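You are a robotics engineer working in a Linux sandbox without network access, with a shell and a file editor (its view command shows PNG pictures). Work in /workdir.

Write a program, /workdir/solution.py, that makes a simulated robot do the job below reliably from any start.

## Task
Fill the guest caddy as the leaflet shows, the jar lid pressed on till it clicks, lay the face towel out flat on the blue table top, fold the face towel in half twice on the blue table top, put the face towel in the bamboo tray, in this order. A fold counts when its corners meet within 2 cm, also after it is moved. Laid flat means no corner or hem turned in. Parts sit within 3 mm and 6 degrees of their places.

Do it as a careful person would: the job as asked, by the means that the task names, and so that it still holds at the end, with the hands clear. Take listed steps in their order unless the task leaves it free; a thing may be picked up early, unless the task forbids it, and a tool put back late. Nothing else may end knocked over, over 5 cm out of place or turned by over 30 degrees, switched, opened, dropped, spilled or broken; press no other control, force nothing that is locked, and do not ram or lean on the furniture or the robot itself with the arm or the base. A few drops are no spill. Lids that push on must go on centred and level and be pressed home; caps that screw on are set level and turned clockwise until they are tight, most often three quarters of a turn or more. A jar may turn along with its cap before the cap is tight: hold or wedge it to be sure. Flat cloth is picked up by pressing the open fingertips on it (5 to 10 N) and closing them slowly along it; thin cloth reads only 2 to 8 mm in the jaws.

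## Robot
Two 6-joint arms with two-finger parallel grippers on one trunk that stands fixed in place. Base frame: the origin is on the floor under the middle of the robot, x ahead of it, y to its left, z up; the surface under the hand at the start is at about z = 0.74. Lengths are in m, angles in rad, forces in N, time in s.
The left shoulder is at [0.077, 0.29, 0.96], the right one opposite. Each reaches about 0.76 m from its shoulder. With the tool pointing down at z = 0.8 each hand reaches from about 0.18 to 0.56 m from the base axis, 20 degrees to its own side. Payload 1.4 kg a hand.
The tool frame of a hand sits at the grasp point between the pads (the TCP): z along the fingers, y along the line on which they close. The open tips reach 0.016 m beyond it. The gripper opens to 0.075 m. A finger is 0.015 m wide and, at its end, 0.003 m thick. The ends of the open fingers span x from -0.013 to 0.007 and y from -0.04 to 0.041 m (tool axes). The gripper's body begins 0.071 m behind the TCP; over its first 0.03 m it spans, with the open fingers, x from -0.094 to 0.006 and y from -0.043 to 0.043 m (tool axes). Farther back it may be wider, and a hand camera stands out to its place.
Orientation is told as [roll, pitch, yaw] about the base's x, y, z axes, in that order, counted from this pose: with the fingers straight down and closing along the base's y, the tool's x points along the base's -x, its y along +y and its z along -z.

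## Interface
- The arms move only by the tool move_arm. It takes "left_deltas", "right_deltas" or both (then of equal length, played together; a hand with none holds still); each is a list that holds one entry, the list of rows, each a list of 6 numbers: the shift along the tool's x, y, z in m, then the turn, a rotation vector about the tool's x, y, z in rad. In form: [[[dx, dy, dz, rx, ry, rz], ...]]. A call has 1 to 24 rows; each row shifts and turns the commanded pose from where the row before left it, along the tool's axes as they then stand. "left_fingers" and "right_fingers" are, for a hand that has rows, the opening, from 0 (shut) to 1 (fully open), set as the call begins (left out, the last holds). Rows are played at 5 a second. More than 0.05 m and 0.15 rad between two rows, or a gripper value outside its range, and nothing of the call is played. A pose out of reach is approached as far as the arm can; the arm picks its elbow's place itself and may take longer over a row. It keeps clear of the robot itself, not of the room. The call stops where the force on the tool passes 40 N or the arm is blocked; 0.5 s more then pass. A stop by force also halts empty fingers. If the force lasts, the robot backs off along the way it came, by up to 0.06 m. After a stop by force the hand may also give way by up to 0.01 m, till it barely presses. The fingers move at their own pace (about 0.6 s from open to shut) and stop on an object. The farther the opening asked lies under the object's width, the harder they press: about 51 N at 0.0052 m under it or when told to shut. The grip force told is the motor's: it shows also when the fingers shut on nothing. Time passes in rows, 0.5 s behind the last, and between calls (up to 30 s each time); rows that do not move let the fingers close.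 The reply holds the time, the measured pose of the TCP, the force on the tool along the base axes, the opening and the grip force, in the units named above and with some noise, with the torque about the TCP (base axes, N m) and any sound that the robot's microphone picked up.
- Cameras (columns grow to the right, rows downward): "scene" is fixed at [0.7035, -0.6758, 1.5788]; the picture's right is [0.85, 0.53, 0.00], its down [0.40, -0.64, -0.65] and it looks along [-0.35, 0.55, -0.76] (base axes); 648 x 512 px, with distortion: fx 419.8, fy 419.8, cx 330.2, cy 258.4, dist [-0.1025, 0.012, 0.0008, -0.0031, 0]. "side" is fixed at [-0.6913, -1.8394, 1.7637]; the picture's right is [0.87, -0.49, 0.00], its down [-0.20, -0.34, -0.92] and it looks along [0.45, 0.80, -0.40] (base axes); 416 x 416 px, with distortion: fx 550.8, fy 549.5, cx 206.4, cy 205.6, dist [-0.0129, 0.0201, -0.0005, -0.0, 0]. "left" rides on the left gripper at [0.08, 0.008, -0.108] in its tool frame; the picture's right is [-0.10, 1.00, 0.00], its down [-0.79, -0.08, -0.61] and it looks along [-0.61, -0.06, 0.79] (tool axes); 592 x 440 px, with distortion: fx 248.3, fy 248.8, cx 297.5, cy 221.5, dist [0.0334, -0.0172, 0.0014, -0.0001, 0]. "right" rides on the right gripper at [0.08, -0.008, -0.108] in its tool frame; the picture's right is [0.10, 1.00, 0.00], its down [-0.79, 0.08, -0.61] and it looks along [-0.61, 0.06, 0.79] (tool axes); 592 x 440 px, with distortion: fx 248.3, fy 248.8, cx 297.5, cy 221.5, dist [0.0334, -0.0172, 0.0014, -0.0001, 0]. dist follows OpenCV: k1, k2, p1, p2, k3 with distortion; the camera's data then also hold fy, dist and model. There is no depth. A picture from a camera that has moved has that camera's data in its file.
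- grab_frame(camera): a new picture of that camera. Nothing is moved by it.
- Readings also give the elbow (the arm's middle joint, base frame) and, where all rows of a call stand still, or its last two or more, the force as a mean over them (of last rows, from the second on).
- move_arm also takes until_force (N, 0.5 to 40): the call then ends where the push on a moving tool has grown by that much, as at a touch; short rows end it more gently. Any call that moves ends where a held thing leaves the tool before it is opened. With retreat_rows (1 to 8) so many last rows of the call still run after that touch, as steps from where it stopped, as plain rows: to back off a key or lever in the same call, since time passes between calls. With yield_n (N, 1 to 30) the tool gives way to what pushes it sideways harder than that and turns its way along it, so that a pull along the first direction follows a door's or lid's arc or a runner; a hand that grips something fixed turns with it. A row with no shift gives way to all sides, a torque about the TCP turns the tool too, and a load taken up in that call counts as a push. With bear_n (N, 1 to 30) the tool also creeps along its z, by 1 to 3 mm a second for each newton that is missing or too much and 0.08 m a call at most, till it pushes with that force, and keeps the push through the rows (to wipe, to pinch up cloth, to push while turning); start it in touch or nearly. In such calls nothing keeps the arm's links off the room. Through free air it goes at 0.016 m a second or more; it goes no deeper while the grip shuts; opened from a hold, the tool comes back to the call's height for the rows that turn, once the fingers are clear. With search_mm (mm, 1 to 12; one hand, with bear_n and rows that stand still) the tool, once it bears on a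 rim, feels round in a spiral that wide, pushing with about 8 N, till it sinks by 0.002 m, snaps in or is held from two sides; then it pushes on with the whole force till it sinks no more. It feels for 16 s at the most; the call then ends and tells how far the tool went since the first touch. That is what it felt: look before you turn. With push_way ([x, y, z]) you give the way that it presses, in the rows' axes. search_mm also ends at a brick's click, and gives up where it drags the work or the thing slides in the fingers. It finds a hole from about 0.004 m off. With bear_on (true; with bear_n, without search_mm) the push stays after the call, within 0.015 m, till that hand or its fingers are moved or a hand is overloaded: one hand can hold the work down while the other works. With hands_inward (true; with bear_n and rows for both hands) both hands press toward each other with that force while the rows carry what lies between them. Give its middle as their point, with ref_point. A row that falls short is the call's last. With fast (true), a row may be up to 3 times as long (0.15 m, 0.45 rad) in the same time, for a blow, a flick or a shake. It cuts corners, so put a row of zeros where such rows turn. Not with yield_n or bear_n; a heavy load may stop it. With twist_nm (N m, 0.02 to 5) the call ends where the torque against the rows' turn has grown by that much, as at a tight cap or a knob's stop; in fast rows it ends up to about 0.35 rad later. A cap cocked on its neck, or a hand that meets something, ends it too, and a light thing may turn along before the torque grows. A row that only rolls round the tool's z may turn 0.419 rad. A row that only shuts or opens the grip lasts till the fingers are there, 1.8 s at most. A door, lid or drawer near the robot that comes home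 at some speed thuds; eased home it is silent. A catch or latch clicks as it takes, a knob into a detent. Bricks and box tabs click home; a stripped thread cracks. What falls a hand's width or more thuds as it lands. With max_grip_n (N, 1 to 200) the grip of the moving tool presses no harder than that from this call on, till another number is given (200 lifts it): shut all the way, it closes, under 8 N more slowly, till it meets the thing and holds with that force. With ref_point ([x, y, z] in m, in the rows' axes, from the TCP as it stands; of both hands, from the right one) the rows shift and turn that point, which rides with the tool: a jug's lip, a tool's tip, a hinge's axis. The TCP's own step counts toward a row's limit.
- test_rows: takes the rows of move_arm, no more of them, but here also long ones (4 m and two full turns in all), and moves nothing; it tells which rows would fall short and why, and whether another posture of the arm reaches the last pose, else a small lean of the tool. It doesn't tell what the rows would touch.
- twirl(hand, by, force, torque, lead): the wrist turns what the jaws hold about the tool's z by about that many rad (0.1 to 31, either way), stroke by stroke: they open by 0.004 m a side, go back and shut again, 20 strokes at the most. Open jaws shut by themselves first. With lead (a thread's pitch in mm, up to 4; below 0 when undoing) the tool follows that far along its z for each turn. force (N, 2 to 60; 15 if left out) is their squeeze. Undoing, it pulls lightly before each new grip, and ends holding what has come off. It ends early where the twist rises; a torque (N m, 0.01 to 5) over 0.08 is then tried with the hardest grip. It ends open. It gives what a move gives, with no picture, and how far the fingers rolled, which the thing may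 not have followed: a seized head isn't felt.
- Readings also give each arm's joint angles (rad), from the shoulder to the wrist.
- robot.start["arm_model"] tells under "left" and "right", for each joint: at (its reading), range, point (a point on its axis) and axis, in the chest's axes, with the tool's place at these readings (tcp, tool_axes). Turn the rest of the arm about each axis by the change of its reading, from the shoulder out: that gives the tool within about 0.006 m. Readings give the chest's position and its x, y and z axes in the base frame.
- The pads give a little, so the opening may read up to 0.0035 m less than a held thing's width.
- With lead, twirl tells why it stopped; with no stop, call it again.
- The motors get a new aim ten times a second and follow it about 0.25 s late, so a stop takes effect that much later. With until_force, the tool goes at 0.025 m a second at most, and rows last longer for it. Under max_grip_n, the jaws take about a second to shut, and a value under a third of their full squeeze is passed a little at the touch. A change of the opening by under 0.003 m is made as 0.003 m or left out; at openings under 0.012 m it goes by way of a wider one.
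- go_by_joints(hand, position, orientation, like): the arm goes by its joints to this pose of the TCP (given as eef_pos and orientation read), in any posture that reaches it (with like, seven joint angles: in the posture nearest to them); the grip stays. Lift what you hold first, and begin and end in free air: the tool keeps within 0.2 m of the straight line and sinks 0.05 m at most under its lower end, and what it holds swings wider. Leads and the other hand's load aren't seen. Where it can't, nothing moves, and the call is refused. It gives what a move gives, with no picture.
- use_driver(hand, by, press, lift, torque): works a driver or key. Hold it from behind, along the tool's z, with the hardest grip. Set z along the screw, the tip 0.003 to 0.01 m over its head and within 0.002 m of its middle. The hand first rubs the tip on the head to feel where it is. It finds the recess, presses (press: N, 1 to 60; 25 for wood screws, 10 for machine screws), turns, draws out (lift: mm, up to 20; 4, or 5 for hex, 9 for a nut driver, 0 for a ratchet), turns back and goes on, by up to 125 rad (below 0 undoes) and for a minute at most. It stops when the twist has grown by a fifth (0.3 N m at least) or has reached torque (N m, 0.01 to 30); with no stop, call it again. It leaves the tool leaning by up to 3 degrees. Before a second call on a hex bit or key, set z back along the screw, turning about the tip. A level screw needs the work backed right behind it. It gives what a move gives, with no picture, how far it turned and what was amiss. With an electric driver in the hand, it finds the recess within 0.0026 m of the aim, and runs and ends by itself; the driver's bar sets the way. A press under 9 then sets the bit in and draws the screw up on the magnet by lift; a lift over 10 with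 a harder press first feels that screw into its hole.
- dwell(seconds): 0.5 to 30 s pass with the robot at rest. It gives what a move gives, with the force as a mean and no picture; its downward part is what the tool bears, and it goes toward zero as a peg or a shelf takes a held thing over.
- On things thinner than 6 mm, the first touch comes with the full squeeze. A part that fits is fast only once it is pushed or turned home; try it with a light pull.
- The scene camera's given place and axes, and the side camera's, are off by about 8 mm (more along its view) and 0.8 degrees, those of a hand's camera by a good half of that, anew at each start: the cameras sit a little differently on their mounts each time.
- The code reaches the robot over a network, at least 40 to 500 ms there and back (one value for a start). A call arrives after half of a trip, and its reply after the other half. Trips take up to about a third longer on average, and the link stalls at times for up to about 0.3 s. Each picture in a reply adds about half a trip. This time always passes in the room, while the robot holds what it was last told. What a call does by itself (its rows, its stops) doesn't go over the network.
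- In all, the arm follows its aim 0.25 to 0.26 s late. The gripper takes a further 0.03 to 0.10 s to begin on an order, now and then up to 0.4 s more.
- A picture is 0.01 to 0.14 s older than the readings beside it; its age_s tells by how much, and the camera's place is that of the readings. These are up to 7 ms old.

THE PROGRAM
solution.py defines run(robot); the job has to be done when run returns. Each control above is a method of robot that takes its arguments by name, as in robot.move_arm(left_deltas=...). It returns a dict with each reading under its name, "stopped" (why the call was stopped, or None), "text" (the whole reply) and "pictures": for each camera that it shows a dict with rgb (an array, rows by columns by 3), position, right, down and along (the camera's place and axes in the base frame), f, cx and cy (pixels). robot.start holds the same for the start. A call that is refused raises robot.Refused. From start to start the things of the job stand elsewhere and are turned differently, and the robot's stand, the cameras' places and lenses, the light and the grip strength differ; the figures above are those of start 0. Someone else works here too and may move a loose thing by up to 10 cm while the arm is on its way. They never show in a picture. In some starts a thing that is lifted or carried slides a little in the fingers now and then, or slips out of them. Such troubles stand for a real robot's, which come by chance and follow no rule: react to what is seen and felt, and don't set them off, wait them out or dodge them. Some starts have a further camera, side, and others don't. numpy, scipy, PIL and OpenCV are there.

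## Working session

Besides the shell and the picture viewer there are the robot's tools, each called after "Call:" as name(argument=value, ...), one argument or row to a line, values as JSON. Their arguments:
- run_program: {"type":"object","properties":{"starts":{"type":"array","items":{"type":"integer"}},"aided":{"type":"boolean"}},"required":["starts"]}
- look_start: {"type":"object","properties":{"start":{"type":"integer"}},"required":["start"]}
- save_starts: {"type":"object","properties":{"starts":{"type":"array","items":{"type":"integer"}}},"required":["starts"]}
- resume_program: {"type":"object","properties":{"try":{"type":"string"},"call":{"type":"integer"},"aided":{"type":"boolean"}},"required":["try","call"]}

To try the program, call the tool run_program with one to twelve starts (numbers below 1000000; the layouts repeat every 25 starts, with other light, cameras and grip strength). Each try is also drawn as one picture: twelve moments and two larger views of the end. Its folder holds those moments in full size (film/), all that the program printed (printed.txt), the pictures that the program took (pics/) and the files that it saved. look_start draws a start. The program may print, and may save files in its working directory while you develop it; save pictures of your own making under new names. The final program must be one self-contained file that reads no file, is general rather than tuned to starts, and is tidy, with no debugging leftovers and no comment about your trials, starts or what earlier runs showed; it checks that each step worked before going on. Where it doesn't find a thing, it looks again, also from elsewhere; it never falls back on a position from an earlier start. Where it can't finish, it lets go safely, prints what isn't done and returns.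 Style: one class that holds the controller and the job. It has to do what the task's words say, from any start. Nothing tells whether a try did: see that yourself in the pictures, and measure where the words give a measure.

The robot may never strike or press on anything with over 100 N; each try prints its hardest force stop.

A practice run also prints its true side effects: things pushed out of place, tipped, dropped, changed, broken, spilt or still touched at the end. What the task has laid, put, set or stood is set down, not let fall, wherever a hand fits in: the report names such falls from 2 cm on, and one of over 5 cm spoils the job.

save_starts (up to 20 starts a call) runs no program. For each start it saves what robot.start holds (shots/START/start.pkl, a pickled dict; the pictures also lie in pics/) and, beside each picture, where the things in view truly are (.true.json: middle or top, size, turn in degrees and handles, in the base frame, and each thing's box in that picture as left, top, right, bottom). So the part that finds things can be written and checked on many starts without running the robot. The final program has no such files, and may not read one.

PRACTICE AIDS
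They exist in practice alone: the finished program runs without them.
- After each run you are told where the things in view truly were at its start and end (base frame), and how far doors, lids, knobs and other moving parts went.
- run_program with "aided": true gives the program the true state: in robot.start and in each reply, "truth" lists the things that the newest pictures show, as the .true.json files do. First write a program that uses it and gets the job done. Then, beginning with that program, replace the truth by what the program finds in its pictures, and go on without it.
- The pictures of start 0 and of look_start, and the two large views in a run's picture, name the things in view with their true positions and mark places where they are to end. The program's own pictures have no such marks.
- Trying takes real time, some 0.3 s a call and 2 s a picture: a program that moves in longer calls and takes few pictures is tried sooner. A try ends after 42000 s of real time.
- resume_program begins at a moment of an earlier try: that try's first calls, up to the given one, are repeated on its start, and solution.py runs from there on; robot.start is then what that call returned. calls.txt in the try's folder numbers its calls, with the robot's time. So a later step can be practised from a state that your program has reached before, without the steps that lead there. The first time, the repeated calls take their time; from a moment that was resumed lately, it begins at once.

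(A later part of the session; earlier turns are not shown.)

Call:
run_program(
  starts=[301,326,306,331,290,315,178,182,184,186,189,196],
  aided=true,
)

```text
start 301: the program ran to its end; ended at 1384 s after 709 calls; force stops 0; side effects: none; picture: runs/056_start301/film.png
truly, at the start (base frame, m): tooth mug middle [0.414, 0.314, 0.782], turned -97.0 degrees; balm jar middle [0.301, 0.327, 0.767], turned -106.0 degrees; soap dish middle [0.385, 0.088, 0.753], turned -152.0 degrees; lotion bottle middle [0.445, 0.168, 0.784], turned -90.0 degrees; guest soap middle [0.39, 0.394, 0.751], turned -112.0 degrees; jar lid middle [0.341, 0.194, 0.747], turned -49.0 degrees; face towel middle [0.511, -0.2, 0.762], its own corners [[0.58, -0.107, 0.743], [0.553, -0.245, 0.743], [0.546, -0.296, 0.744], [0.394, -0.121, 0.749]], 31% lying open; blue table top top [0.63, -0.12, 0.74], turned -90.0 degrees; bamboo tray top [0.455, -0.47, 0.745], turned -90.0 degrees; guest caddy middle [0.53, 0.19, 0.751], turned -90.0 degrees; bamboo tray middle [0.455, -0.47, 0.751], turned -90.0 degrees
truly, at the end (base frame, m): tooth mug middle [0.414, 0.314, 0.782], turned -97.0 degrees; balm jar middle [0.301, 0.327, 0.767], turned -106.0 degrees; soap dish middle [0.385, 0.088, 0.753], turned -152.0 degrees; lotion bottle middle [0.445, 0.168, 0.784], turned -90.0 degrees; guest soap middle [0.39, 0.394, 0.751], turned -112.0 degrees; jar lid middle [0.341, 0.194, 0.747], turned -49.0 degrees; face towel middle [0.401, -0.134, 0.755], its own corners [[0.31, -0.286, 0.769], [0.52, -0.141, 0.756], [0.463, 0.018, 0.743], [0.43, -0.211, 0.743]], 39% lying open; blue table top top [0.63, -0.12, 0.74], turned -90.0 degrees; bamboo tray top [0.455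, -0.476, 0.745], turned -88.0 degrees; bamboo tray middle [0.455, -0.476, 0.751], turned -88.0 degrees; guest caddy middle [0.53, 0.191, 0.751], turned -90.0 degrees
Towel: missed a layer of the towel
Towel: missed a layer of the towel
Towel: missed a layer of the towel
Towel: missed a layer of the towel
Towel: the towel is not where it was seen
Towel: the left hand cannot reach [0.514 0.025 0.8  ]
Towel: the left hand cannot reach [0.543 0.026 0.8  ]
Towel: the towel is not where it was seen
Towel: the left hand cannot reach [ 0.544 -0.12   0.798]
                                            ^^^^^^^^^^^^^^^^^^^^^^^^^^
SystemError: limit

start 326: the program ran to its end; ended at 1404 s after 684 calls; force stops 0; side effects: none; picture: runs/056_start326/film.png
truly, at the start (base frame, m): tooth mug middle [0.414, 0.314, 0.782], turned -97.0 degrees; balm jar middle [0.301, 0.327, 0.767], turned -106.0 degrees; soap dish middle [0.385, 0.088, 0.753], turned -152.0 degrees; lotion bottle middle [0.445, 0.168, 0.784], turned -90.0 degrees; guest soap middle [0.39, 0.394, 0.751], turned -112.0 degrees; jar lid middle [0.341, 0.194, 0.747], turned -49.0 degrees; face towel middle [0.511, -0.2, 0.762], its own corners [[0.58, -0.107, 0.743], [0.553, -0.245, 0.743], [0.546, -0.296, 0.744], [0.394, -0.121, 0.749]], 31% lying open; blue table top top [0.63, -0.12, 0.74], turned -90.0 degrees; bamboo tray top [0.455, -0.47, 0.745], turned -90.0 degrees; guest caddy middle [0.53, 0.19, 0.751], turned -90.0 degrees; bamboo tray middle [0.455, -0.47, 0.751], turned -90.0 degrees
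truly, at the end (base frame, m): tooth mug middle [0.414, 0.314, 0.782], turned -97.0 degrees; balm jar middle [0.301, 0.327, 0.767], turned -106.0 degrees; soap dish middle [0.386, 0.092, 0.753], turned -147.0 degrees; lotion bottle middle [0.445, 0.168, 0.784], turned -90.0 degrees; guest soap middle [0.39, 0.394, 0.751], turned -112.0 degrees; jar lid middle [0.341, 0.194, 0.747], turned -49.0 degrees; face towel middle [0.449, -0.128, 0.743], its own corners [[0.293, 0.009, 0.748], [0.307, -0.281, 0.744], [0.604, -0.269, 0.743], [0.583, 0.029, 0.743]], 99% lying open; blue table top top [0.63, -0.12, 0.74], turned -90.0 degrees; bamboo tray top [0.455, -0.47, 0.745], turned -90.0 degrees; bamboo tray middle [0.455, -0.47, 0.751], turned -90.0 degrees; guest caddy middle [0.53, 0.19, 0.751], turned -90.0 degrees
Towel: missed the towel
Towel: missed the towel
Towel: missed a layer of the towel
Towel: missed a layer of the towel
Towel: missed a layer of the towel
Towel: missed a layer of the towel
                                            ^^^^^^^^^^^^^^^^^^^^^^^^^^
SystemError: limit

start 306: the program ran to its end; ended at 1441 s after 724 calls; force stops 0; side effects: none; picture: runs/056_start306/film.png
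truly, at the start (base frame, m): tooth mug middle [0.426, 0.554, 0.782], turned 162.0 degrees; balm jar middle [0.328, 0.45, 0.767], turned 18.0 degrees; soap dish middle [0.294, 0.345, 0.753], turned 9.0 degrees; lotion bottle middle [0.255, 0.212, 0.784], turned -48.0 degrees; guest soap middle [0.258, 0.562, 0.751], turned 3.0 degrees; jar lid middle [0.385, 0.342, 0.747], turned -173.0 degrees; face towel middle [0.525, -0.006, 0.761], its own corners [[0.555, 0.11, 0.743], [0.57, -0.038, 0.743], [0.578, -0.097, 0.748], [0.406, 0.057, 0.749]], 33% lying open; bamboo tray top [0.405, -0.32, 0.745], turned -90.0 degrees; guest caddy middle [0.48, 0.34, 0.751], turned -90.0 degrees; bamboo tray middle [0.405, -0.32, 0.751], turned -90.0 degrees; leaflet middle [0.671, 0.308, 0.873], turned -93.0 degrees
truly, at the end (base frame, m): tooth mug middle [0.426, 0.554, 0.782], turned 162.0 degrees; balm jar middle [0.328, 0.45, 0.767], turned 18.0 degrees; soap dish middle [0.294, 0.345, 0.753], turned 9.0 degrees; lotion bottle middle [0.255, 0.212, 0.784], turned -48.0 degrees; guest soap middle [0.258, 0.562, 0.751], turned 3.0 degrees; jar lid middle [0.385, 0.342, 0.747], turned -173.0 degrees; face towel middle [0.333, -0.044, 0.752], its own corners [[0.41, 0.015, 0.765], [0.257, -0.207, 0.756], [0.362, 0.023, 0.748], [0.357, 0.085, 0.743]], 39% lying open; blue table top top [0.58, 0.03, 0.74], turned -90.0 degrees; bamboo tray top [0.401, -0.334, 0.745], turned -94.0 degrees; bamboo tray middle [0.401, -0.334, 0.751], turned -94.0 degrees; guest caddy middle [0.48, 0.34, 0.751], turned -90.0 degrees; leaflet middle [0.671, 0.308, 0.873], turned -93.0 degrees
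Towel: missed a layer of the towel
Towel: missed a layer of the towel
Towel: missed a layer of the towel
Towel: missed a layer of the towel
Towel: missed the towel
                                            ^^^^^^^^^^^^^^^^^^^^^^^^^^
SystemError: limit

start 331: the program ran to its end; ended at 1385 s after 525 calls; force stops 0; side effects: none; picture: runs/056_start331/film.png
truly, at the start (base frame, m): tooth mug middle [0.426, 0.553, 0.782], turned 162.0 degrees; balm jar middle [0.328, 0.45, 0.767], turned 18.0 degrees; soap dish middle [0.294, 0.345, 0.753], turned 9.0 degrees; lotion bottle middle [0.255, 0.212, 0.784], turned -48.0 degrees; guest soap middle [0.259, 0.562, 0.751], turned 3.0 degrees; jar lid middle [0.385, 0.342, 0.747], turned -173.0 degrees; face towel middle [0.525, -0.006, 0.761], its own corners [[0.555, 0.11, 0.743], [0.57, -0.038, 0.743], [0.578, -0.097, 0.748], [0.406, 0.057, 0.749]], 33% lying open; bamboo tray top [0.405, -0.32, 0.745], turned -90.0 degrees; guest caddy middle [0.48, 0.34, 0.751], turned -90.0 degrees; leaflet middle [0.671, 0.307, 0.873], turned -93.0 degrees; bamboo tray middle [0.405, -0.32, 0.751], turned -90.0 degrees
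truly, at the end (base frame, m): tooth mug middle [0.426, 0.553, 0.782], turned 162.0 degrees; balm jar middle [0.328, 0.45, 0.767], turned 18.0 degrees; soap dish middle [0.294, 0.345, 0.753], turned 9.0 degrees; lotion bottle middle [0.255, 0.212, 0.784], turned -48.0 degrees; guest soap middle [0.259, 0.562, 0.751], turned 3.0 degrees; jar lid middle [0.385, 0.342, 0.747], turned -173.0 degrees; face towel middle [0.375, -0.039, 0.743], its own corners [[0.519, -0.192, 0.743], [0.523, 0.105, 0.743], [0.227, 0.109, 0.749], [0.227, -0.18, 0.753]], 100% lying open; blue table top top [0.58, 0.03, 0.74], turned -90.0 degrees; bamboo tray top [0.405, -0.32, 0.745], turned -90.0 degrees; bamboo tray middle [0.405, -0.32, 0.751], turned -90.0 degrees; guest caddy middle [0.48, 0.34, 0.751], turned -90.0 degrees
                                            ^^^^^^^^^^^^^^^^^^^^^^^^^^
SystemError: limit

start 290: the program ran to its end; ended at 1375 s after 743 calls; force stops 3, the hardest at 40 N; side effects: none; picture: runs/056_start290/film.png
truly, at the start (base frame, m): tooth mug middle [0.229, 0.433, 0.782], turned -3.0 degrees; balm jar middle [0.325, 0.409, 0.767], turned -77.0 degrees; soap dish middle [0.297, 0.264, 0.753], turned -113.0 degrees; lotion bottle middle [0.22, 0.306, 0.784], turned -90.0 degrees; guest soap middle [0.224, 0.524, 0.751], turned -160.0 degrees; jar lid middle [0.389, 0.57, 0.747], turned -75.0 degrees; face towel middle [0.419, 0.001, 0.76], its own corners [[0.451, 0.113, 0.743], [0.476, -0.032, 0.743], [0.484, -0.084, 0.749], [0.282, 0.04, 0.748]], 35% lying open; blue table top top [0.53, 0.03, 0.74], turned -90.0 degrees; bamboo tray top [0.355, -0.32, 0.745], turned -90.0 degrees; bamboo tray middle [0.355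, -0.32, 0.751], turned -90.0 degrees; guest caddy middle [0.43, 0.34, 0.751], turned -90.0 degrees
truly, at the end (base frame, m): tooth mug middle [0.229, 0.433, 0.782], turned -3.0 degrees; balm jar middle [0.325, 0.409, 0.767], turned -77.0 degrees; soap dish middle [0.297, 0.264, 0.753], turned -113.0 degrees; lotion bottle middle [0.22, 0.306, 0.784], turned -90.0 degrees; guest soap middle [0.224, 0.524, 0.751], turned -160.0 degrees; jar lid middle [0.389, 0.57, 0.747], turned -75.0 degrees; face towel middle [0.443, -0.107, 0.752], its own corners [[0.516, -0.152, 0.761], [0.521, -0.153, 0.743], [0.525, -0.157, 0.748], [0.526, -0.164, 0.755]], 27% lying open; blue table top top [0.53, 0.03, 0.74], turned -90.0 degrees; bamboo tray top [0.355, -0.32, 0.745], turned -90.0 degrees; bamboo tray middle [0.355, -0.32, 0.751], turned -90.0 degrees; guest caddy middle [0.43, 0.34, 0.751], turned -90.0 degrees; glazed planter middle [0.785, -0.44, 0.825], turned -90.0 degrees; leaflet middle [0.688, 0.349, 0.873], turned -107.0 degrees
Towel: stopped in row 5 (left hand): the force on the tool passed its limit at 40 N (the readings are from after the stop); the commanded pose is now the measured one
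Towel: missed the towel
Towel: missed a layer of the towel
Towel: missed a layer of the towel
Towel: missed a layer of the towel
Towel: missed a layer of the towel
Towel: the right hand cannot reach [ 0.507 -0.15   0.806]
Towel: missed a layer of the towel
Towel: missed a layer of the towel
                                            ^^^^^^^^^^^^^^^^^^^^^^^^^^
SystemError: limit

start 315: the program ran to its end; ended at 1410 s after 692 calls; force stops 0; side effects: none; picture: runs/056_start315/film.png
truly, at the start (base frame, m): tooth mug middle [0.229, 0.432, 0.782], turned -3.0 degrees; balm jar middle [0.325, 0.409, 0.767], turned -77.0 degrees; soap dish middle [0.297, 0.264, 0.753], turned -113.0 degrees; lotion bottle middle [0.22, 0.306, 0.784], turned -90.0 degrees; guest soap middle [0.224, 0.524, 0.751], turned -160.0 degrees; jar lid middle [0.39, 0.57, 0.747], turned -75.0 degrees; face towel middle [0.419, 0.001, 0.76], its own corners [[0.451, 0.113, 0.743], [0.476, -0.032, 0.743], [0.484, -0.084, 0.749], [0.282, 0.04, 0.748]], 35% lying open; blue table top top [0.53, 0.03, 0.74], turned -90.0 degrees; bamboo tray top [0.355, -0.32, 0.745], turned -90.0 degrees; guest caddy middle [0.43, 0.34, 0.751], turned -90.0 degrees; bamboo tray middle [0.355, -0.32, 0.751], turned -90.0 degrees; leaflet middle [0.688, 0.348, 0.873], turned -107.0 degrees
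truly, at the end (base frame, m): tooth mug middle [0.229, 0.432, 0.782], turned -3.0 degrees; balm jar middle [0.325, 0.409, 0.767], turned -77.0 degrees; soap dish middle [0.297, 0.264, 0.753], turned -113.0 degrees; lotion bottle middle [0.22, 0.306, 0.784], turned -90.0 degrees; guest soap middle [0.224, 0.524, 0.751], turned -160.0 degrees; jar lid middle [0.39, 0.57, 0.747], turned -75.0 degrees; face towel middle [0.422, 0.015, 0.744], its own corners [[0.598, -0.087, 0.743], [0.524, 0.189, 0.743], [0.3, 0.128, 0.771], [0.37, -0.15, 0.756]], 88% lying open; blue table top top [0.53, 0.03, 0.74], turned -90.0 degrees; bamboo tray top [0.355, -0.32, 0.745], turned -90.0 degrees; guest caddy middle [0.43, 0.34, 0.751], turned -90.0 degrees; leaflet middle [0.688, 0.348, 0.873], turned -107.0 degrees; bamboo tray middle [0.355, -0.32, 0.751], turned -90.0 degrees; glazed planter middle [0.785, -0.44, 0.825], turned -90.0 degrees
Towel: missed a layer of the towel
Towel: lost a layer of the towel
Towel: stopped in row 2 (right hand): the arm was blocked; the commanded pose is now the measured one
                                            ^^^^^^^^^^^^^^^^^^^^^^^^^^
SystemError: limit

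start 178: the program ran to its end; ended at 1354 s after 652 calls; force stops 0; side effects: none; picture: runs/056_start178/film.png
truly, at the start (base frame, m): tooth mug middle [0.283, 0.421, 0.782], turned 94.0 degrees; balm jar middle [0.324, 0.348, 0.767], turned 14.0 degrees; soap dish middle [0.31, 0.159, 0.753], turned -7.0 degrees; lotion bottle middle [0.242, 0.086, 0.784], turned -118.0 degrees; guest soap middle [0.23, 0.29, 0.751], turned 10.0 degrees; jar lid middle [0.292, 0.515, 0.747], turned 51.0 degrees; face towel middle [0.388, 0.011, 0.76], its own corners [[0.429, 0.119, 0.743], [0.445, -0.023, 0.743], [0.453, -0.076, 0.749], [0.249, 0.05, 0.748]], 35% lying open; blue table top top [0.53, 0.03, 0.74], turned -90.0 degrees; bamboo tray top [0.355, -0.32, 0.745], turned -90.0 degrees; guest caddy middle [0.43, 0.34, 0.751], turned -90.0 degrees; leaflet middle [0.617, 0.28, 0.873], turned -95.0 degrees; bamboo tray middle [0.355, -0.32, 0.751], turned -90.0 degrees
truly, at the end (base frame, m): tooth mug middle [0.43, 0.433, 0.79], turned 132.0 degrees; balm jar middle [0.429, 0.374, 0.775], turned -9.0 degrees; soap dish middle [0.429, 0.309, 0.761], turned -90.0 degrees; lotion bottle middle [0.429, 0.246, 0.792], turned -98.0 degrees; guest soap middle [0.429, 0.307, 0.775], turned 91.0 degrees; jar lid middle [0.429, 0.374, 0.802], turned 30.0 degrees; face towel middle [0.397, -0.067, 0.745], its own corners [[0.348, 0.095, 0.752], [0.269, -0.17, 0.762], [0.475, -0.234, 0.78], [0.579, 0.03, 0.747]], 84% lying open; blue table top top [0.53, 0.03, 0.74], turned -90.0 degrees; bamboo tray top [0.355, -0.32, 0.745], turned -90.0 degrees; bamboo tray middle [0.355, -0.32, 0.751], turned -90.0 degrees; guest caddy middle [0.43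, 0.34, 0.751], turned -90.0 degrees; leaflet middle [0.623, 0.34, 0.873], turned -97.0 degrees
Towel: left hand out of reach, approached as far as the arm can
                                            ^^^^^^^^^^^^^^^^^^^^^^^^^^
SystemError: limit

start 182: the program ran to its end; ended at 1461 s after 781 calls; force stops 0; side effects: none; picture: runs/056_start182/film.png
truly, at the start (base frame, m): tooth mug middle [0.402, 0.377, 0.782], turned 29.0 degrees; balm jar middle [0.385, 0.21, 0.767], turned -111.0 degrees; soap dish middle [0.301, 0.107, 0.753], turned -19.0 degrees; lotion bottle middle [0.39, 0.053, 0.784], turned 155.0 degrees; guest soap middle [0.266, 0.241, 0.751], turned -28.0 degrees; jar lid middle [0.286, 0.332, 0.747], turned 150.0 degrees; face towel middle [0.444, -0.266, 0.759], its own corners [[0.523, -0.179, 0.743], [0.472, -0.318, 0.743], [0.454, -0.372, 0.747], [0.342, -0.162, 0.749]], 35% lying open; blue table top top [0.58, -0.17, 0.74], turned -90.0 degrees; bamboo tray top [0.405, -0.52, 0.745], turned -90.0 degrees; guest caddy middle [0.48, 0.14, 0.751], turned -90.0 degrees; bamboo tray middle [0.405, -0.52, 0.751], turned -90.0 degrees; leaflet middle [0.744, 0.088, 0.873], turned -78.0 degrees
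truly, at the end (base frame, m): tooth mug middle [0.48, 0.233, 0.79], turned -15.0 degrees; balm jar middle [0.479, 0.174, 0.775], turned -135.0 degrees; soap dish middle [0.48, 0.109, 0.761], turned -91.0 degrees; lotion bottle middle [0.481, 0.045, 0.792], turned 150.0 degrees; guest soap middle [0.48, 0.108, 0.775], turned -92.0 degrees; jar lid middle [0.479, 0.174, 0.802], turned -178.0 degrees; face towel middle [0.388, -0.293, 0.753], its own corners [[0.44, -0.377, 0.758], [0.447, -0.35, 0.766], [0.452, -0.371, 0.743], [0.456, -0.364, 0.752]], 27% lying open; blue table top top [0.58, -0.17, 0.74], turned -90.0 degrees; bamboo tray top [0.405, -0.52, 0.745], turned -90.0 degrees; bamboo tray middle [0.405, -0.52, 0.751], turned -90.0 degrees; guest caddy middle [0.48, 0.14, 0.751], turned -90.0 degrees
Towel: missed a layer of the towel
Towel: lost a layer of the towel
Towel: stopped in row 24 (left hand): the held thing left the tool; the commanded pose is now the measured one
Towel: missed the towel
Towel: missed a layer of the towel
                                            ^^^^^^^^^^^^^^^^^^^^^^^^^^
SystemError: limit

start 184: the program ran to its end; ended at 1474 s after 647 calls; force stops 0; side effects: none; picture: runs/056_start184/film.png
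truly, at the start (base frame, m): tooth mug middle [0.336, 0.505, 0.782], turned 138.0 degrees; balm jar middle [0.281, 0.387, 0.767], turned -77.0 degrees; soap dish middle [0.347, 0.092, 0.753], turned -51.0 degrees; lotion bottle middle [0.371, 0.318, 0.784], turned 155.0 degrees; guest soap middle [0.344, 0.243, 0.751], turned 46.0 degrees; jar lid middle [0.382, 0.41, 0.747], turned -50.0 degrees; face towel middle [0.541, -0.078, 0.763], its own corners [[0.6, 0.02, 0.743], [0.583, -0.122, 0.743], [0.581, -0.174, 0.744], [0.414, -0.011, 0.749]], 33% lying open; blue table top top [0.58, -0.02, 0.74], turned -90.0 degrees; bamboo tray top [0.405, -0.37, 0.745], turned -90.0 degrees; guest caddy middle [0.48, 0.29, 0.751], turned -90.0 degrees; bamboo tray middle [0.405, -0.37, 0.751], turned -90.0 degrees
truly, at the end (base frame, m): tooth mug middle [0.48, 0.383, 0.79], turned 90.0 degrees; balm jar middle [0.48, 0.324, 0.775], turned -131.0 degrees; soap dish middle [0.48, 0.259, 0.761], turned -90.0 degrees; lotion bottle middle [0.48, 0.196, 0.792], turned 149.0 degrees; guest soap middle [0.481, 0.26, 0.775], turned 90.0 degrees; jar lid middle [0.48, 0.324, 0.802], turned -66.0 degrees; face towel middle [0.36, -0.043, 0.752], its own corners [[0.47, -0.004, 0.762], [0.455, 0.115, 0.743], [0.301, -0.073, 0.743], [0.351, -0.184, 0.757]], 44% lying open; blue table top top [0.58, -0.02, 0.74], turned -90.0 degrees; bamboo tray top [0.405, -0.37, 0.745], turned -90.0 degrees; bamboo tray middle [0.405, -0.37, 0.751], turned -90.0 degrees; guest caddy middle [0.48, 0.29, 0.751], turned -90.0 degrees
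Towel: missed the towel
Towel: missed a layer of the towel
                                            ^^^^^^^^^^^^^^^^^^^^^^^^^^
SystemError: limit

start 186: the program ran to its end; ended at 1395 s after 695 calls; force stops 0; side effects: none; picture: runs/056_start186/film.png
truly, at the start (base frame, m): tooth mug middle [0.328, 0.249, 0.782], turned 179.0 degrees; balm jar middle [0.434, 0.377, 0.767], turned 23.0 degrees; soap dish middle [0.426, 0.045, 0.753], turned -140.0 degrees; lotion bottle middle [0.387, 0.161, 0.784], turned -80.0 degrees; guest soap middle [0.519, 0.466, 0.751], turned 25.0 degrees; jar lid middle [0.335, 0.092, 0.747], turned -141.0 degrees; face towel middle [0.531, -0.16, 0.759], its own corners [[0.546, -0.04, 0.743], [0.585, -0.186, 0.743], [0.602, -0.238, 0.749], [0.387, -0.136, 0.748]], 36% lying open; blue table top top [0.63, -0.07, 0.74], turned -90.0 degrees; bamboo tray top [0.455, -0.42, 0.745], turned -90.0 degrees; guest caddy middle [0.53, 0.24, 0.751], turned -90.0 degrees
truly, at the end (base frame, m): tooth mug middle [0.529, 0.333, 0.79], turned 149.0 degrees; balm jar middle [0.53, 0.274, 0.775], turned 19.0 degrees; soap dish middle [0.529, 0.21, 0.761], turned -90.0 degrees; lotion bottle middle [0.53, 0.146, 0.792], turned -74.0 degrees; guest soap middle [0.529, 0.209, 0.775], turned 90.0 degrees; jar lid middle [0.53, 0.274, 0.802], turned -72.0 degrees; face towel middle [0.371, -0.07, 0.756], its own corners [[0.443, 0.006, 0.743], [0.381, -0.137, 0.743], [0.288, -0.249, 0.748], [0.46, -0.049, 0.769]], 34% lying open; blue table top top [0.63, -0.07, 0.74], turned -90.0 degrees; bamboo tray top [0.455, -0.42, 0.745], turned -90.0 degrees; bamboo tray middle [0.455, -0.42, 0.751], turned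 -90.0 degrees; guest caddy middle [0.53, 0.24, 0.751], turned -90.0 degrees
Towel: missed a layer of the towel
Towel: the left hand cannot reach [ 0.567 -0.027  0.8  ]
Towel: missed the towel
                                            ^^^^^^^^^^^^^^^^^^^^^^^^^^
SystemError: limit

start 189: the program ran to its end; ended at 1382 s after 774 calls; force stops 0; side effects: none; picture: runs/056_start189/film.png
truly, at the start (base frame, m): tooth mug middle [0.526, 0.366, 0.782], turned -93.0 degrees; balm jar middle [0.424, 0.162, 0.767], turned -160.0 degrees; soap dish middle [0.408, 0.074, 0.753], turned -96.0 degrees; lotion bottle middle [0.392, -0.122, 0.784], turned -141.0 degrees; guest soap middle [0.427, 0.244, 0.751], turned -62.0 degrees; jar lid middle [0.303, 0.202, 0.747], turned -13.0 degrees; face towel middle [0.551, -0.247, 0.762], its own corners [[0.617, -0.15, 0.743], [0.588, -0.293, 0.743], [0.582, -0.344, 0.747], [0.439, -0.16, 0.749]], 33% lying open; blue table top top [0.63, -0.17, 0.74], turned -90.0 degrees; bamboo tray top [0.455, -0.52, 0.745], turned -90.0 degrees; guest caddy middle [0.53, 0.14, 0.751], turned -90.0 degrees; bamboo tray middle [0.455, -0.52, 0.751], turned -90.0 degrees
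truly, at the end (base frame, m): tooth mug middle [0.53, 0.233, 0.79], turned -132.0 degrees; balm jar middle [0.531, 0.174, 0.775], turned -165.0 degrees; soap dish middle [0.53, 0.109, 0.761], turned -89.0 degrees; lotion bottle middle [0.53, 0.046, 0.792], turned -127.0 degrees; guest soap middle [0.531, 0.108, 0.775], turned -90.0 degrees; jar lid middle [0.531, 0.174, 0.802], turned 19.0 degrees; face towel middle [0.385, -0.163, 0.746], its own corners [[0.515, -0.008, 0.743], [0.313, -0.088, 0.748], [0.314, -0.314, 0.77], [0.516, -0.305, 0.743]], 78% lying open; blue table top top [0.63, -0.17, 0.74], turned -90.0 degrees; bamboo tray top [0.455, -0.52, 0.745], turned -90.0 degrees; bamboo tray middle [0.455, -0.52, 0.751], turned -90.0 degrees; guest caddy middle [0.53, 0.14, 0.751], turned -90.0 degrees
Towel: missed a layer of the towel
Towel: the towel is not where it was seen
Towel: lost a layer of the towel
Towel: the left hand cannot reach [ 0.5   -0.089  0.799]
Towel: no clear way for the left hand
                                            ^^^^^^^^^^^^^^^^^^^^^^^^^^
SystemError: limit

start 196: the program ran to its end; ended at 960 s after 428 calls; force stops 0; side effects: gs tumbler is still touched; picture: runs/056_start196/film.png
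truly, at the start (base frame, m): tooth mug middle [0.511, 0.531, 0.782], turned 90.0 degrees; balm jar middle [0.339, 0.154, 0.767], turned 143.0 degrees; soap dish middle [0.304, 0.44, 0.753], turned -97.0 degrees; lotion bottle middle [0.411, 0.192, 0.784], turned 170.0 degrees; guest soap middle [0.421, 0.358, 0.751], turned 25.0 degrees; jar lid middle [0.389, 0.559, 0.747], turned 138.0 degrees; face towel middle [0.568, -0.045, 0.761], its own corners [[0.639, 0.046, 0.743], [0.598, -0.09, 0.742], [0.585, -0.15, 0.747], [0.461, 0.056, 0.749]], 34% lying open; blue table top top [0.63, 0.03, 0.74], turned -90.0 degrees; bamboo tray top [0.455, -0.32, 0.745], turned -90.0 degrees; bamboo tray middle [0.455, -0.32, 0.751], turned -90.0 degrees; guest caddy middle [0.53, 0.34, 0.751], turned -90.0 degrees
truly, at the end (base frame, m): tooth mug middle [0.387, 0.334, 1.047], turned 104.0 degrees; balm jar middle [0.53, 0.374, 0.775], turned 111.0 degrees; soap dish middle [0.529, 0.309, 0.761], turned -90.0 degrees; lotion bottle middle [0.53, 0.247, 0.792], turned 169.0 degrees; guest soap middle [0.531, 0.309, 0.775], turned 90.0 degrees; jar lid middle [0.53, 0.374, 0.802], turned 132.0 degrees; face towel middle [0.568, -0.045, 0.761], its own corners [[0.639, 0.046, 0.743], [0.598, -0.09, 0.742], [0.585, -0.15, 0.747], [0.461, 0.056, 0.749]], 34% lying open; blue table top top [0.63, 0.03, 0.74], turned -90.0 degrees; bamboo tray top [0.455, -0.32, 0.745], turned -90.0 degrees; bamboo tray middle [0.455, -0.32, 0.751], turned -90.0 degrees; guest caddy middle [0.53, 0.34, 0.751], turned -90.0 degrees
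Caddy: the caddy does not stay in sight
Caddy: the caddy does not stay in sight
Caddy: the caddy does not stay in sight
Caddy: the caddy does not stay in sight
Caddy: the caddy does not stay in sight
Caddy: the caddy does not stay in sight
Caddy: the caddy does not stay in sight
Caddy: the caddy does not stay in sight
Caddy: the caddy does not stay in sight
Caddy: the caddy does not stay in sight
Caddy: the caddy does not stay in sight
Caddy: the caddy does not stay in sight
 Trouble(f"the {name} is not in its seat")
<run_path>.Trouble: the mug is not in its seat
```

```bash
cd /workdir/dev; ./seq.sh 056
```

```text
178: lay@192(0.4) lay@218(0.73) down@246(0.42) tug@247(0.42) lay@275(0.87) lay@303(0.97) lay@330(0.98) f1@356(9,9,7,7) f2@376(w22) tray@396(w27) view@399(0.25) END(w27) down@421(0.21) tug@422(0.21) down@443(0.52) tug@444(0.52) ! lay@478(0.47) down@481(0.5) lay@513(0.49) down@538(0.43) tug@539(0.43) lay@566(0.6) lay@595(0.97) lay@622(0.96) lay@652(0.84) 
182: lay@172(0.62) lay@199(0.99) lay@229(0.99) lay@256(0.99) f1@281(9,9,8,8) f2@301(w17) ! tray@316(w11) down@319(0.27) ! tray@339(w51) down@342(0.27) down@371(0.52) tug@372(0.52) lay@402(0.5) ! lay@427(0.16) down@431(0.27) down@455(0.32) tug@456(0.32) lay@486(0.54) lay@514(1.0) f1@538(7,7,7,7) f2@562(w16) tray@584(w14) view@587(0.27) END(w14) down@609(0.44) tug@610(0.44) lay@638(0.8) lay@666(1.0) ! f1@687(249,249,274,274) down@690(0.93) lay@711(1.0) f1@739(4,4,6,6) f2@763(w24) ! tray@778(w28) down@781(0.27) 
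184: down@162(0.41) tug@163(0.41) lay@190(0.99) lay@216(0.99) ! lay@261(0.96) down@264(1.0) lay@297(0.88) lay@326(0.93) lay@358(0.88) lay@385(0.99) f1@412(6,8,8,6) f2@430(w19) ! tray@444(w9) down@447(0.26) tray@469(w15) view@472(0.25) END(w15) down@496(0.4) tug@497(0.4) lay@520(0.41) down@545(0.35) tug@546(0.35) lay@569(0.61) lay@599(1.0) f1@625(34,34,16,16) down@646(0.44) tug@647(0.44) 
186: lay@183(0.43) lay@208(0.8) lay@235(0.99) f1@263(15,15,17,17) f2@281(w19) ! tray@294(w19) down@297(0.27) tray@319(w218) view@322(0.29) down@343(0.25) tug@344(0.25) lay@374(0.51) lay@409(0.74) lay@432(0.86) ! lay@498(0.84) down@501(0.86) lay@536(0.69) lay@570(1.0) ! lay@616(0.94) down@619(0.97) lay@643(0.99) lay@669(0.99) down@694(0.34) tug@695(0.34) 
189: lay@171(1.0) f1@192(8,9,9,8) f2@216(w27) ! tray@229(w21) down@232(0.26) tray@254(w16) view@257(0.26) END(w16) ! tug@269(0.26) down@291(0.33) tug@292(0.33) lay@315(0.7) lay@347(1.0) f1@370(6,21,21,6) f2@390(w23) down@412(0.4) tug@413(0.4) ! lay@423(0.4) down@426(0.4) lay@451(0.37) lay@475(0.99) lay@504(1.0) lay@538(0.99) f1@562(9,9,9,9) f2@582(w29) ! tray@602(w54) down@605(0.28) down@645(0.44) tug@646(0.44) ! lay@684(0.44) down@687(0.45) down@708(0.47) tug@709(0.47) lay@733(0.56) ! lay@745(0.56) down@748(0.56) lay@774(0.78) 
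196: 
290: lay@38(0.99) lay@65(0.94) ! lay@86(0.95) down@89(0.94) lay@116(1.0) ! f1@139(271,250,250,271) down@142(0.91) lay@165(0.94) lay@196(1.0) f1@228(17,9,9,17) f2@248(w21) tray@270(w146) view@273(0.33) down@293(0.43) tug@294(0.43) lay@316(0.94) lay@343(1.0) f1@372(5,5,7,7) f2@391(w29) ! tray@406(w17) down@409(0.28) ! tray@426(w13) down@429(0.27) tray@453(w16) view@456(0.27) END(w16) down@480(0.49) tug@481(0.49) lay@509(1.0) f1@538(13,4,4,13) f2@557(w28) ! tray@574(w33) down@577(0.28) ! tray@591(w46) down@594(0.28) ! tray@604(w46) down@607(0.28) ! tray@624(w46) down@627(0.28) down@645(0.39) tug@646(0.39) lay@672(1.0) f1@704(9,9,9,9) f2@723(w22) ! tray@740(w16) down@743(0.27) 
301: lay@41(0.99) f1@67(11,4,4,11) f2@87(w24) ! tray@102(w23) down@105(0.27) ! tray@118(w22) down@121(0.27) ! tray@134(w20) down@137(0.27) ! tray@150(w20) down@153(0.27) down@169(0.32) tug@170(0.32) lay@197(0.77) down@220(0.41) tug@221(0.41) ! tug@230(0.41) down@233(0.41) down@259(0.3) tug@260(0.3) lay@285(0.49) lay@327(1.0) down@352(0.5) tug@353(0.5) lay@388(0.87) ! lay@427(0.86) down@430(0.88) ! lay@466(0.86) down@469(0.89) lay@495(1.0) f1@521(23,23,22,22) down@544(0.41) tug@545(0.41) ! lay@555(0.41) down@558(0.41) ! lay@596(0.42) down@599(0.43) down@625(0.25) tug@626(0.25) lay@656(0.31) lay@684(0.61) down@708(0.39) tug@709(0.39) 
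306: down@31(0.5) tug@32(0.5) lay@58(0.99) lay@85(1.0) f1@115(11,11,14,14) down@137(0.28) tug@138(0.28) lay@165(0.52) lay@191(0.88) lay@217(0.99) f1@244(10,7,7,10) f2@264(w24) ! tray@278(w21) down@281(0.27) ! tray@294(w16) down@297(0.28) ! tray@312(w17) down@315(0.28) ! tray@330(w18) down@333(0.27) down@351(0.27) tug@352(0.27) lay@388(0.42) lay@416(0.92) lay@446(0.99) f1@474(13,13,6,6) f2@494(w15) tray@514(w64) view@517(0.28) END(w64) down@547(0.48) tug@548(0.48) lay@573(0.61) lay@600(1.0) ! f1@624(285,247,247,285) down@627(0.93) lay@652(1.0) f1@681(2,7,7,2) f2@701(w27) down@723(0.39) tug@724(0.39) 
315: lay@38(0.97) lay@63(0.99) lay@93(1.0) f1@120(8,9,9,8) f2@140(w25) down@162(0.46) tug@163(0.46) lay@191(0.51) lay@218(1.0) f1@248(6,12,12,6) f2@267(w28) ! tray@280(w14) down@283(0.27) ! tray@305(w38) down@308(0.26) down@329(0.37) tug@330(0.37) down@349(0.41) tug@350(0.41) lay@376(0.55) lay@403(0.77) lay@430(1.0) f1@457(5,6,6,5) f2@476(w88) down@498(0.41) tug@499(0.41) lay@523(0.46) down@549(0.32) tug@550(0.32) lay@585(0.49) lay@614(0.88) lay@649(0.87) ! lay@689(0.86) down@692(0.88) 
326: lay@36(1.0) ! lay@78(1.0) down@81(1.0) f1@108(6,12,12,6) f2@126(w25) tray@152(w24) view@155(0.23) down@177(0.52) tug@178(0.52) lay@202(0.78) down@225(0.48) tug@226(0.48) lay@250(0.86) down@275(0.31) tug@276(0.31) lay@316(0.55) ! lay@356(0.54) down@359(0.56) lay@393(0.78) lay@431(1.0) lay@457(1.0) f1@479(7,3,3,7) f2@499(w26) ! tray@514(w27) down@517(0.27) ! tray@532(w21) down@535(0.27) ! tray@548(w18) down@551(0.26) ! tray@566(w20) down@569(0.27) down@607(0.43) tug@608(0.43) lay@633(0.56) lay@659(0.99) lay@684(0.99) 
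331: down@33(0.51) tug@34(0.51) lay@65(0.93) lay@99(0.86) lay@124(1.0) f1@152(14,14,26,26) down@175(0.37) tug@176(0.37) lay@202(0.62) lay@231(1.0) f1@258(15,15,21,21) f2@278(w21) tray@300(w19) view@303(0.27) END(w19) down@329(0.39) tug@330(0.39) lay@357(0.66) lay@384(0.97) lay@413(0.99) f1@441(10,23,23,10) down@464(0.44) tug@465(0.44) lay@495(0.6) lay@525(1.0) 
```

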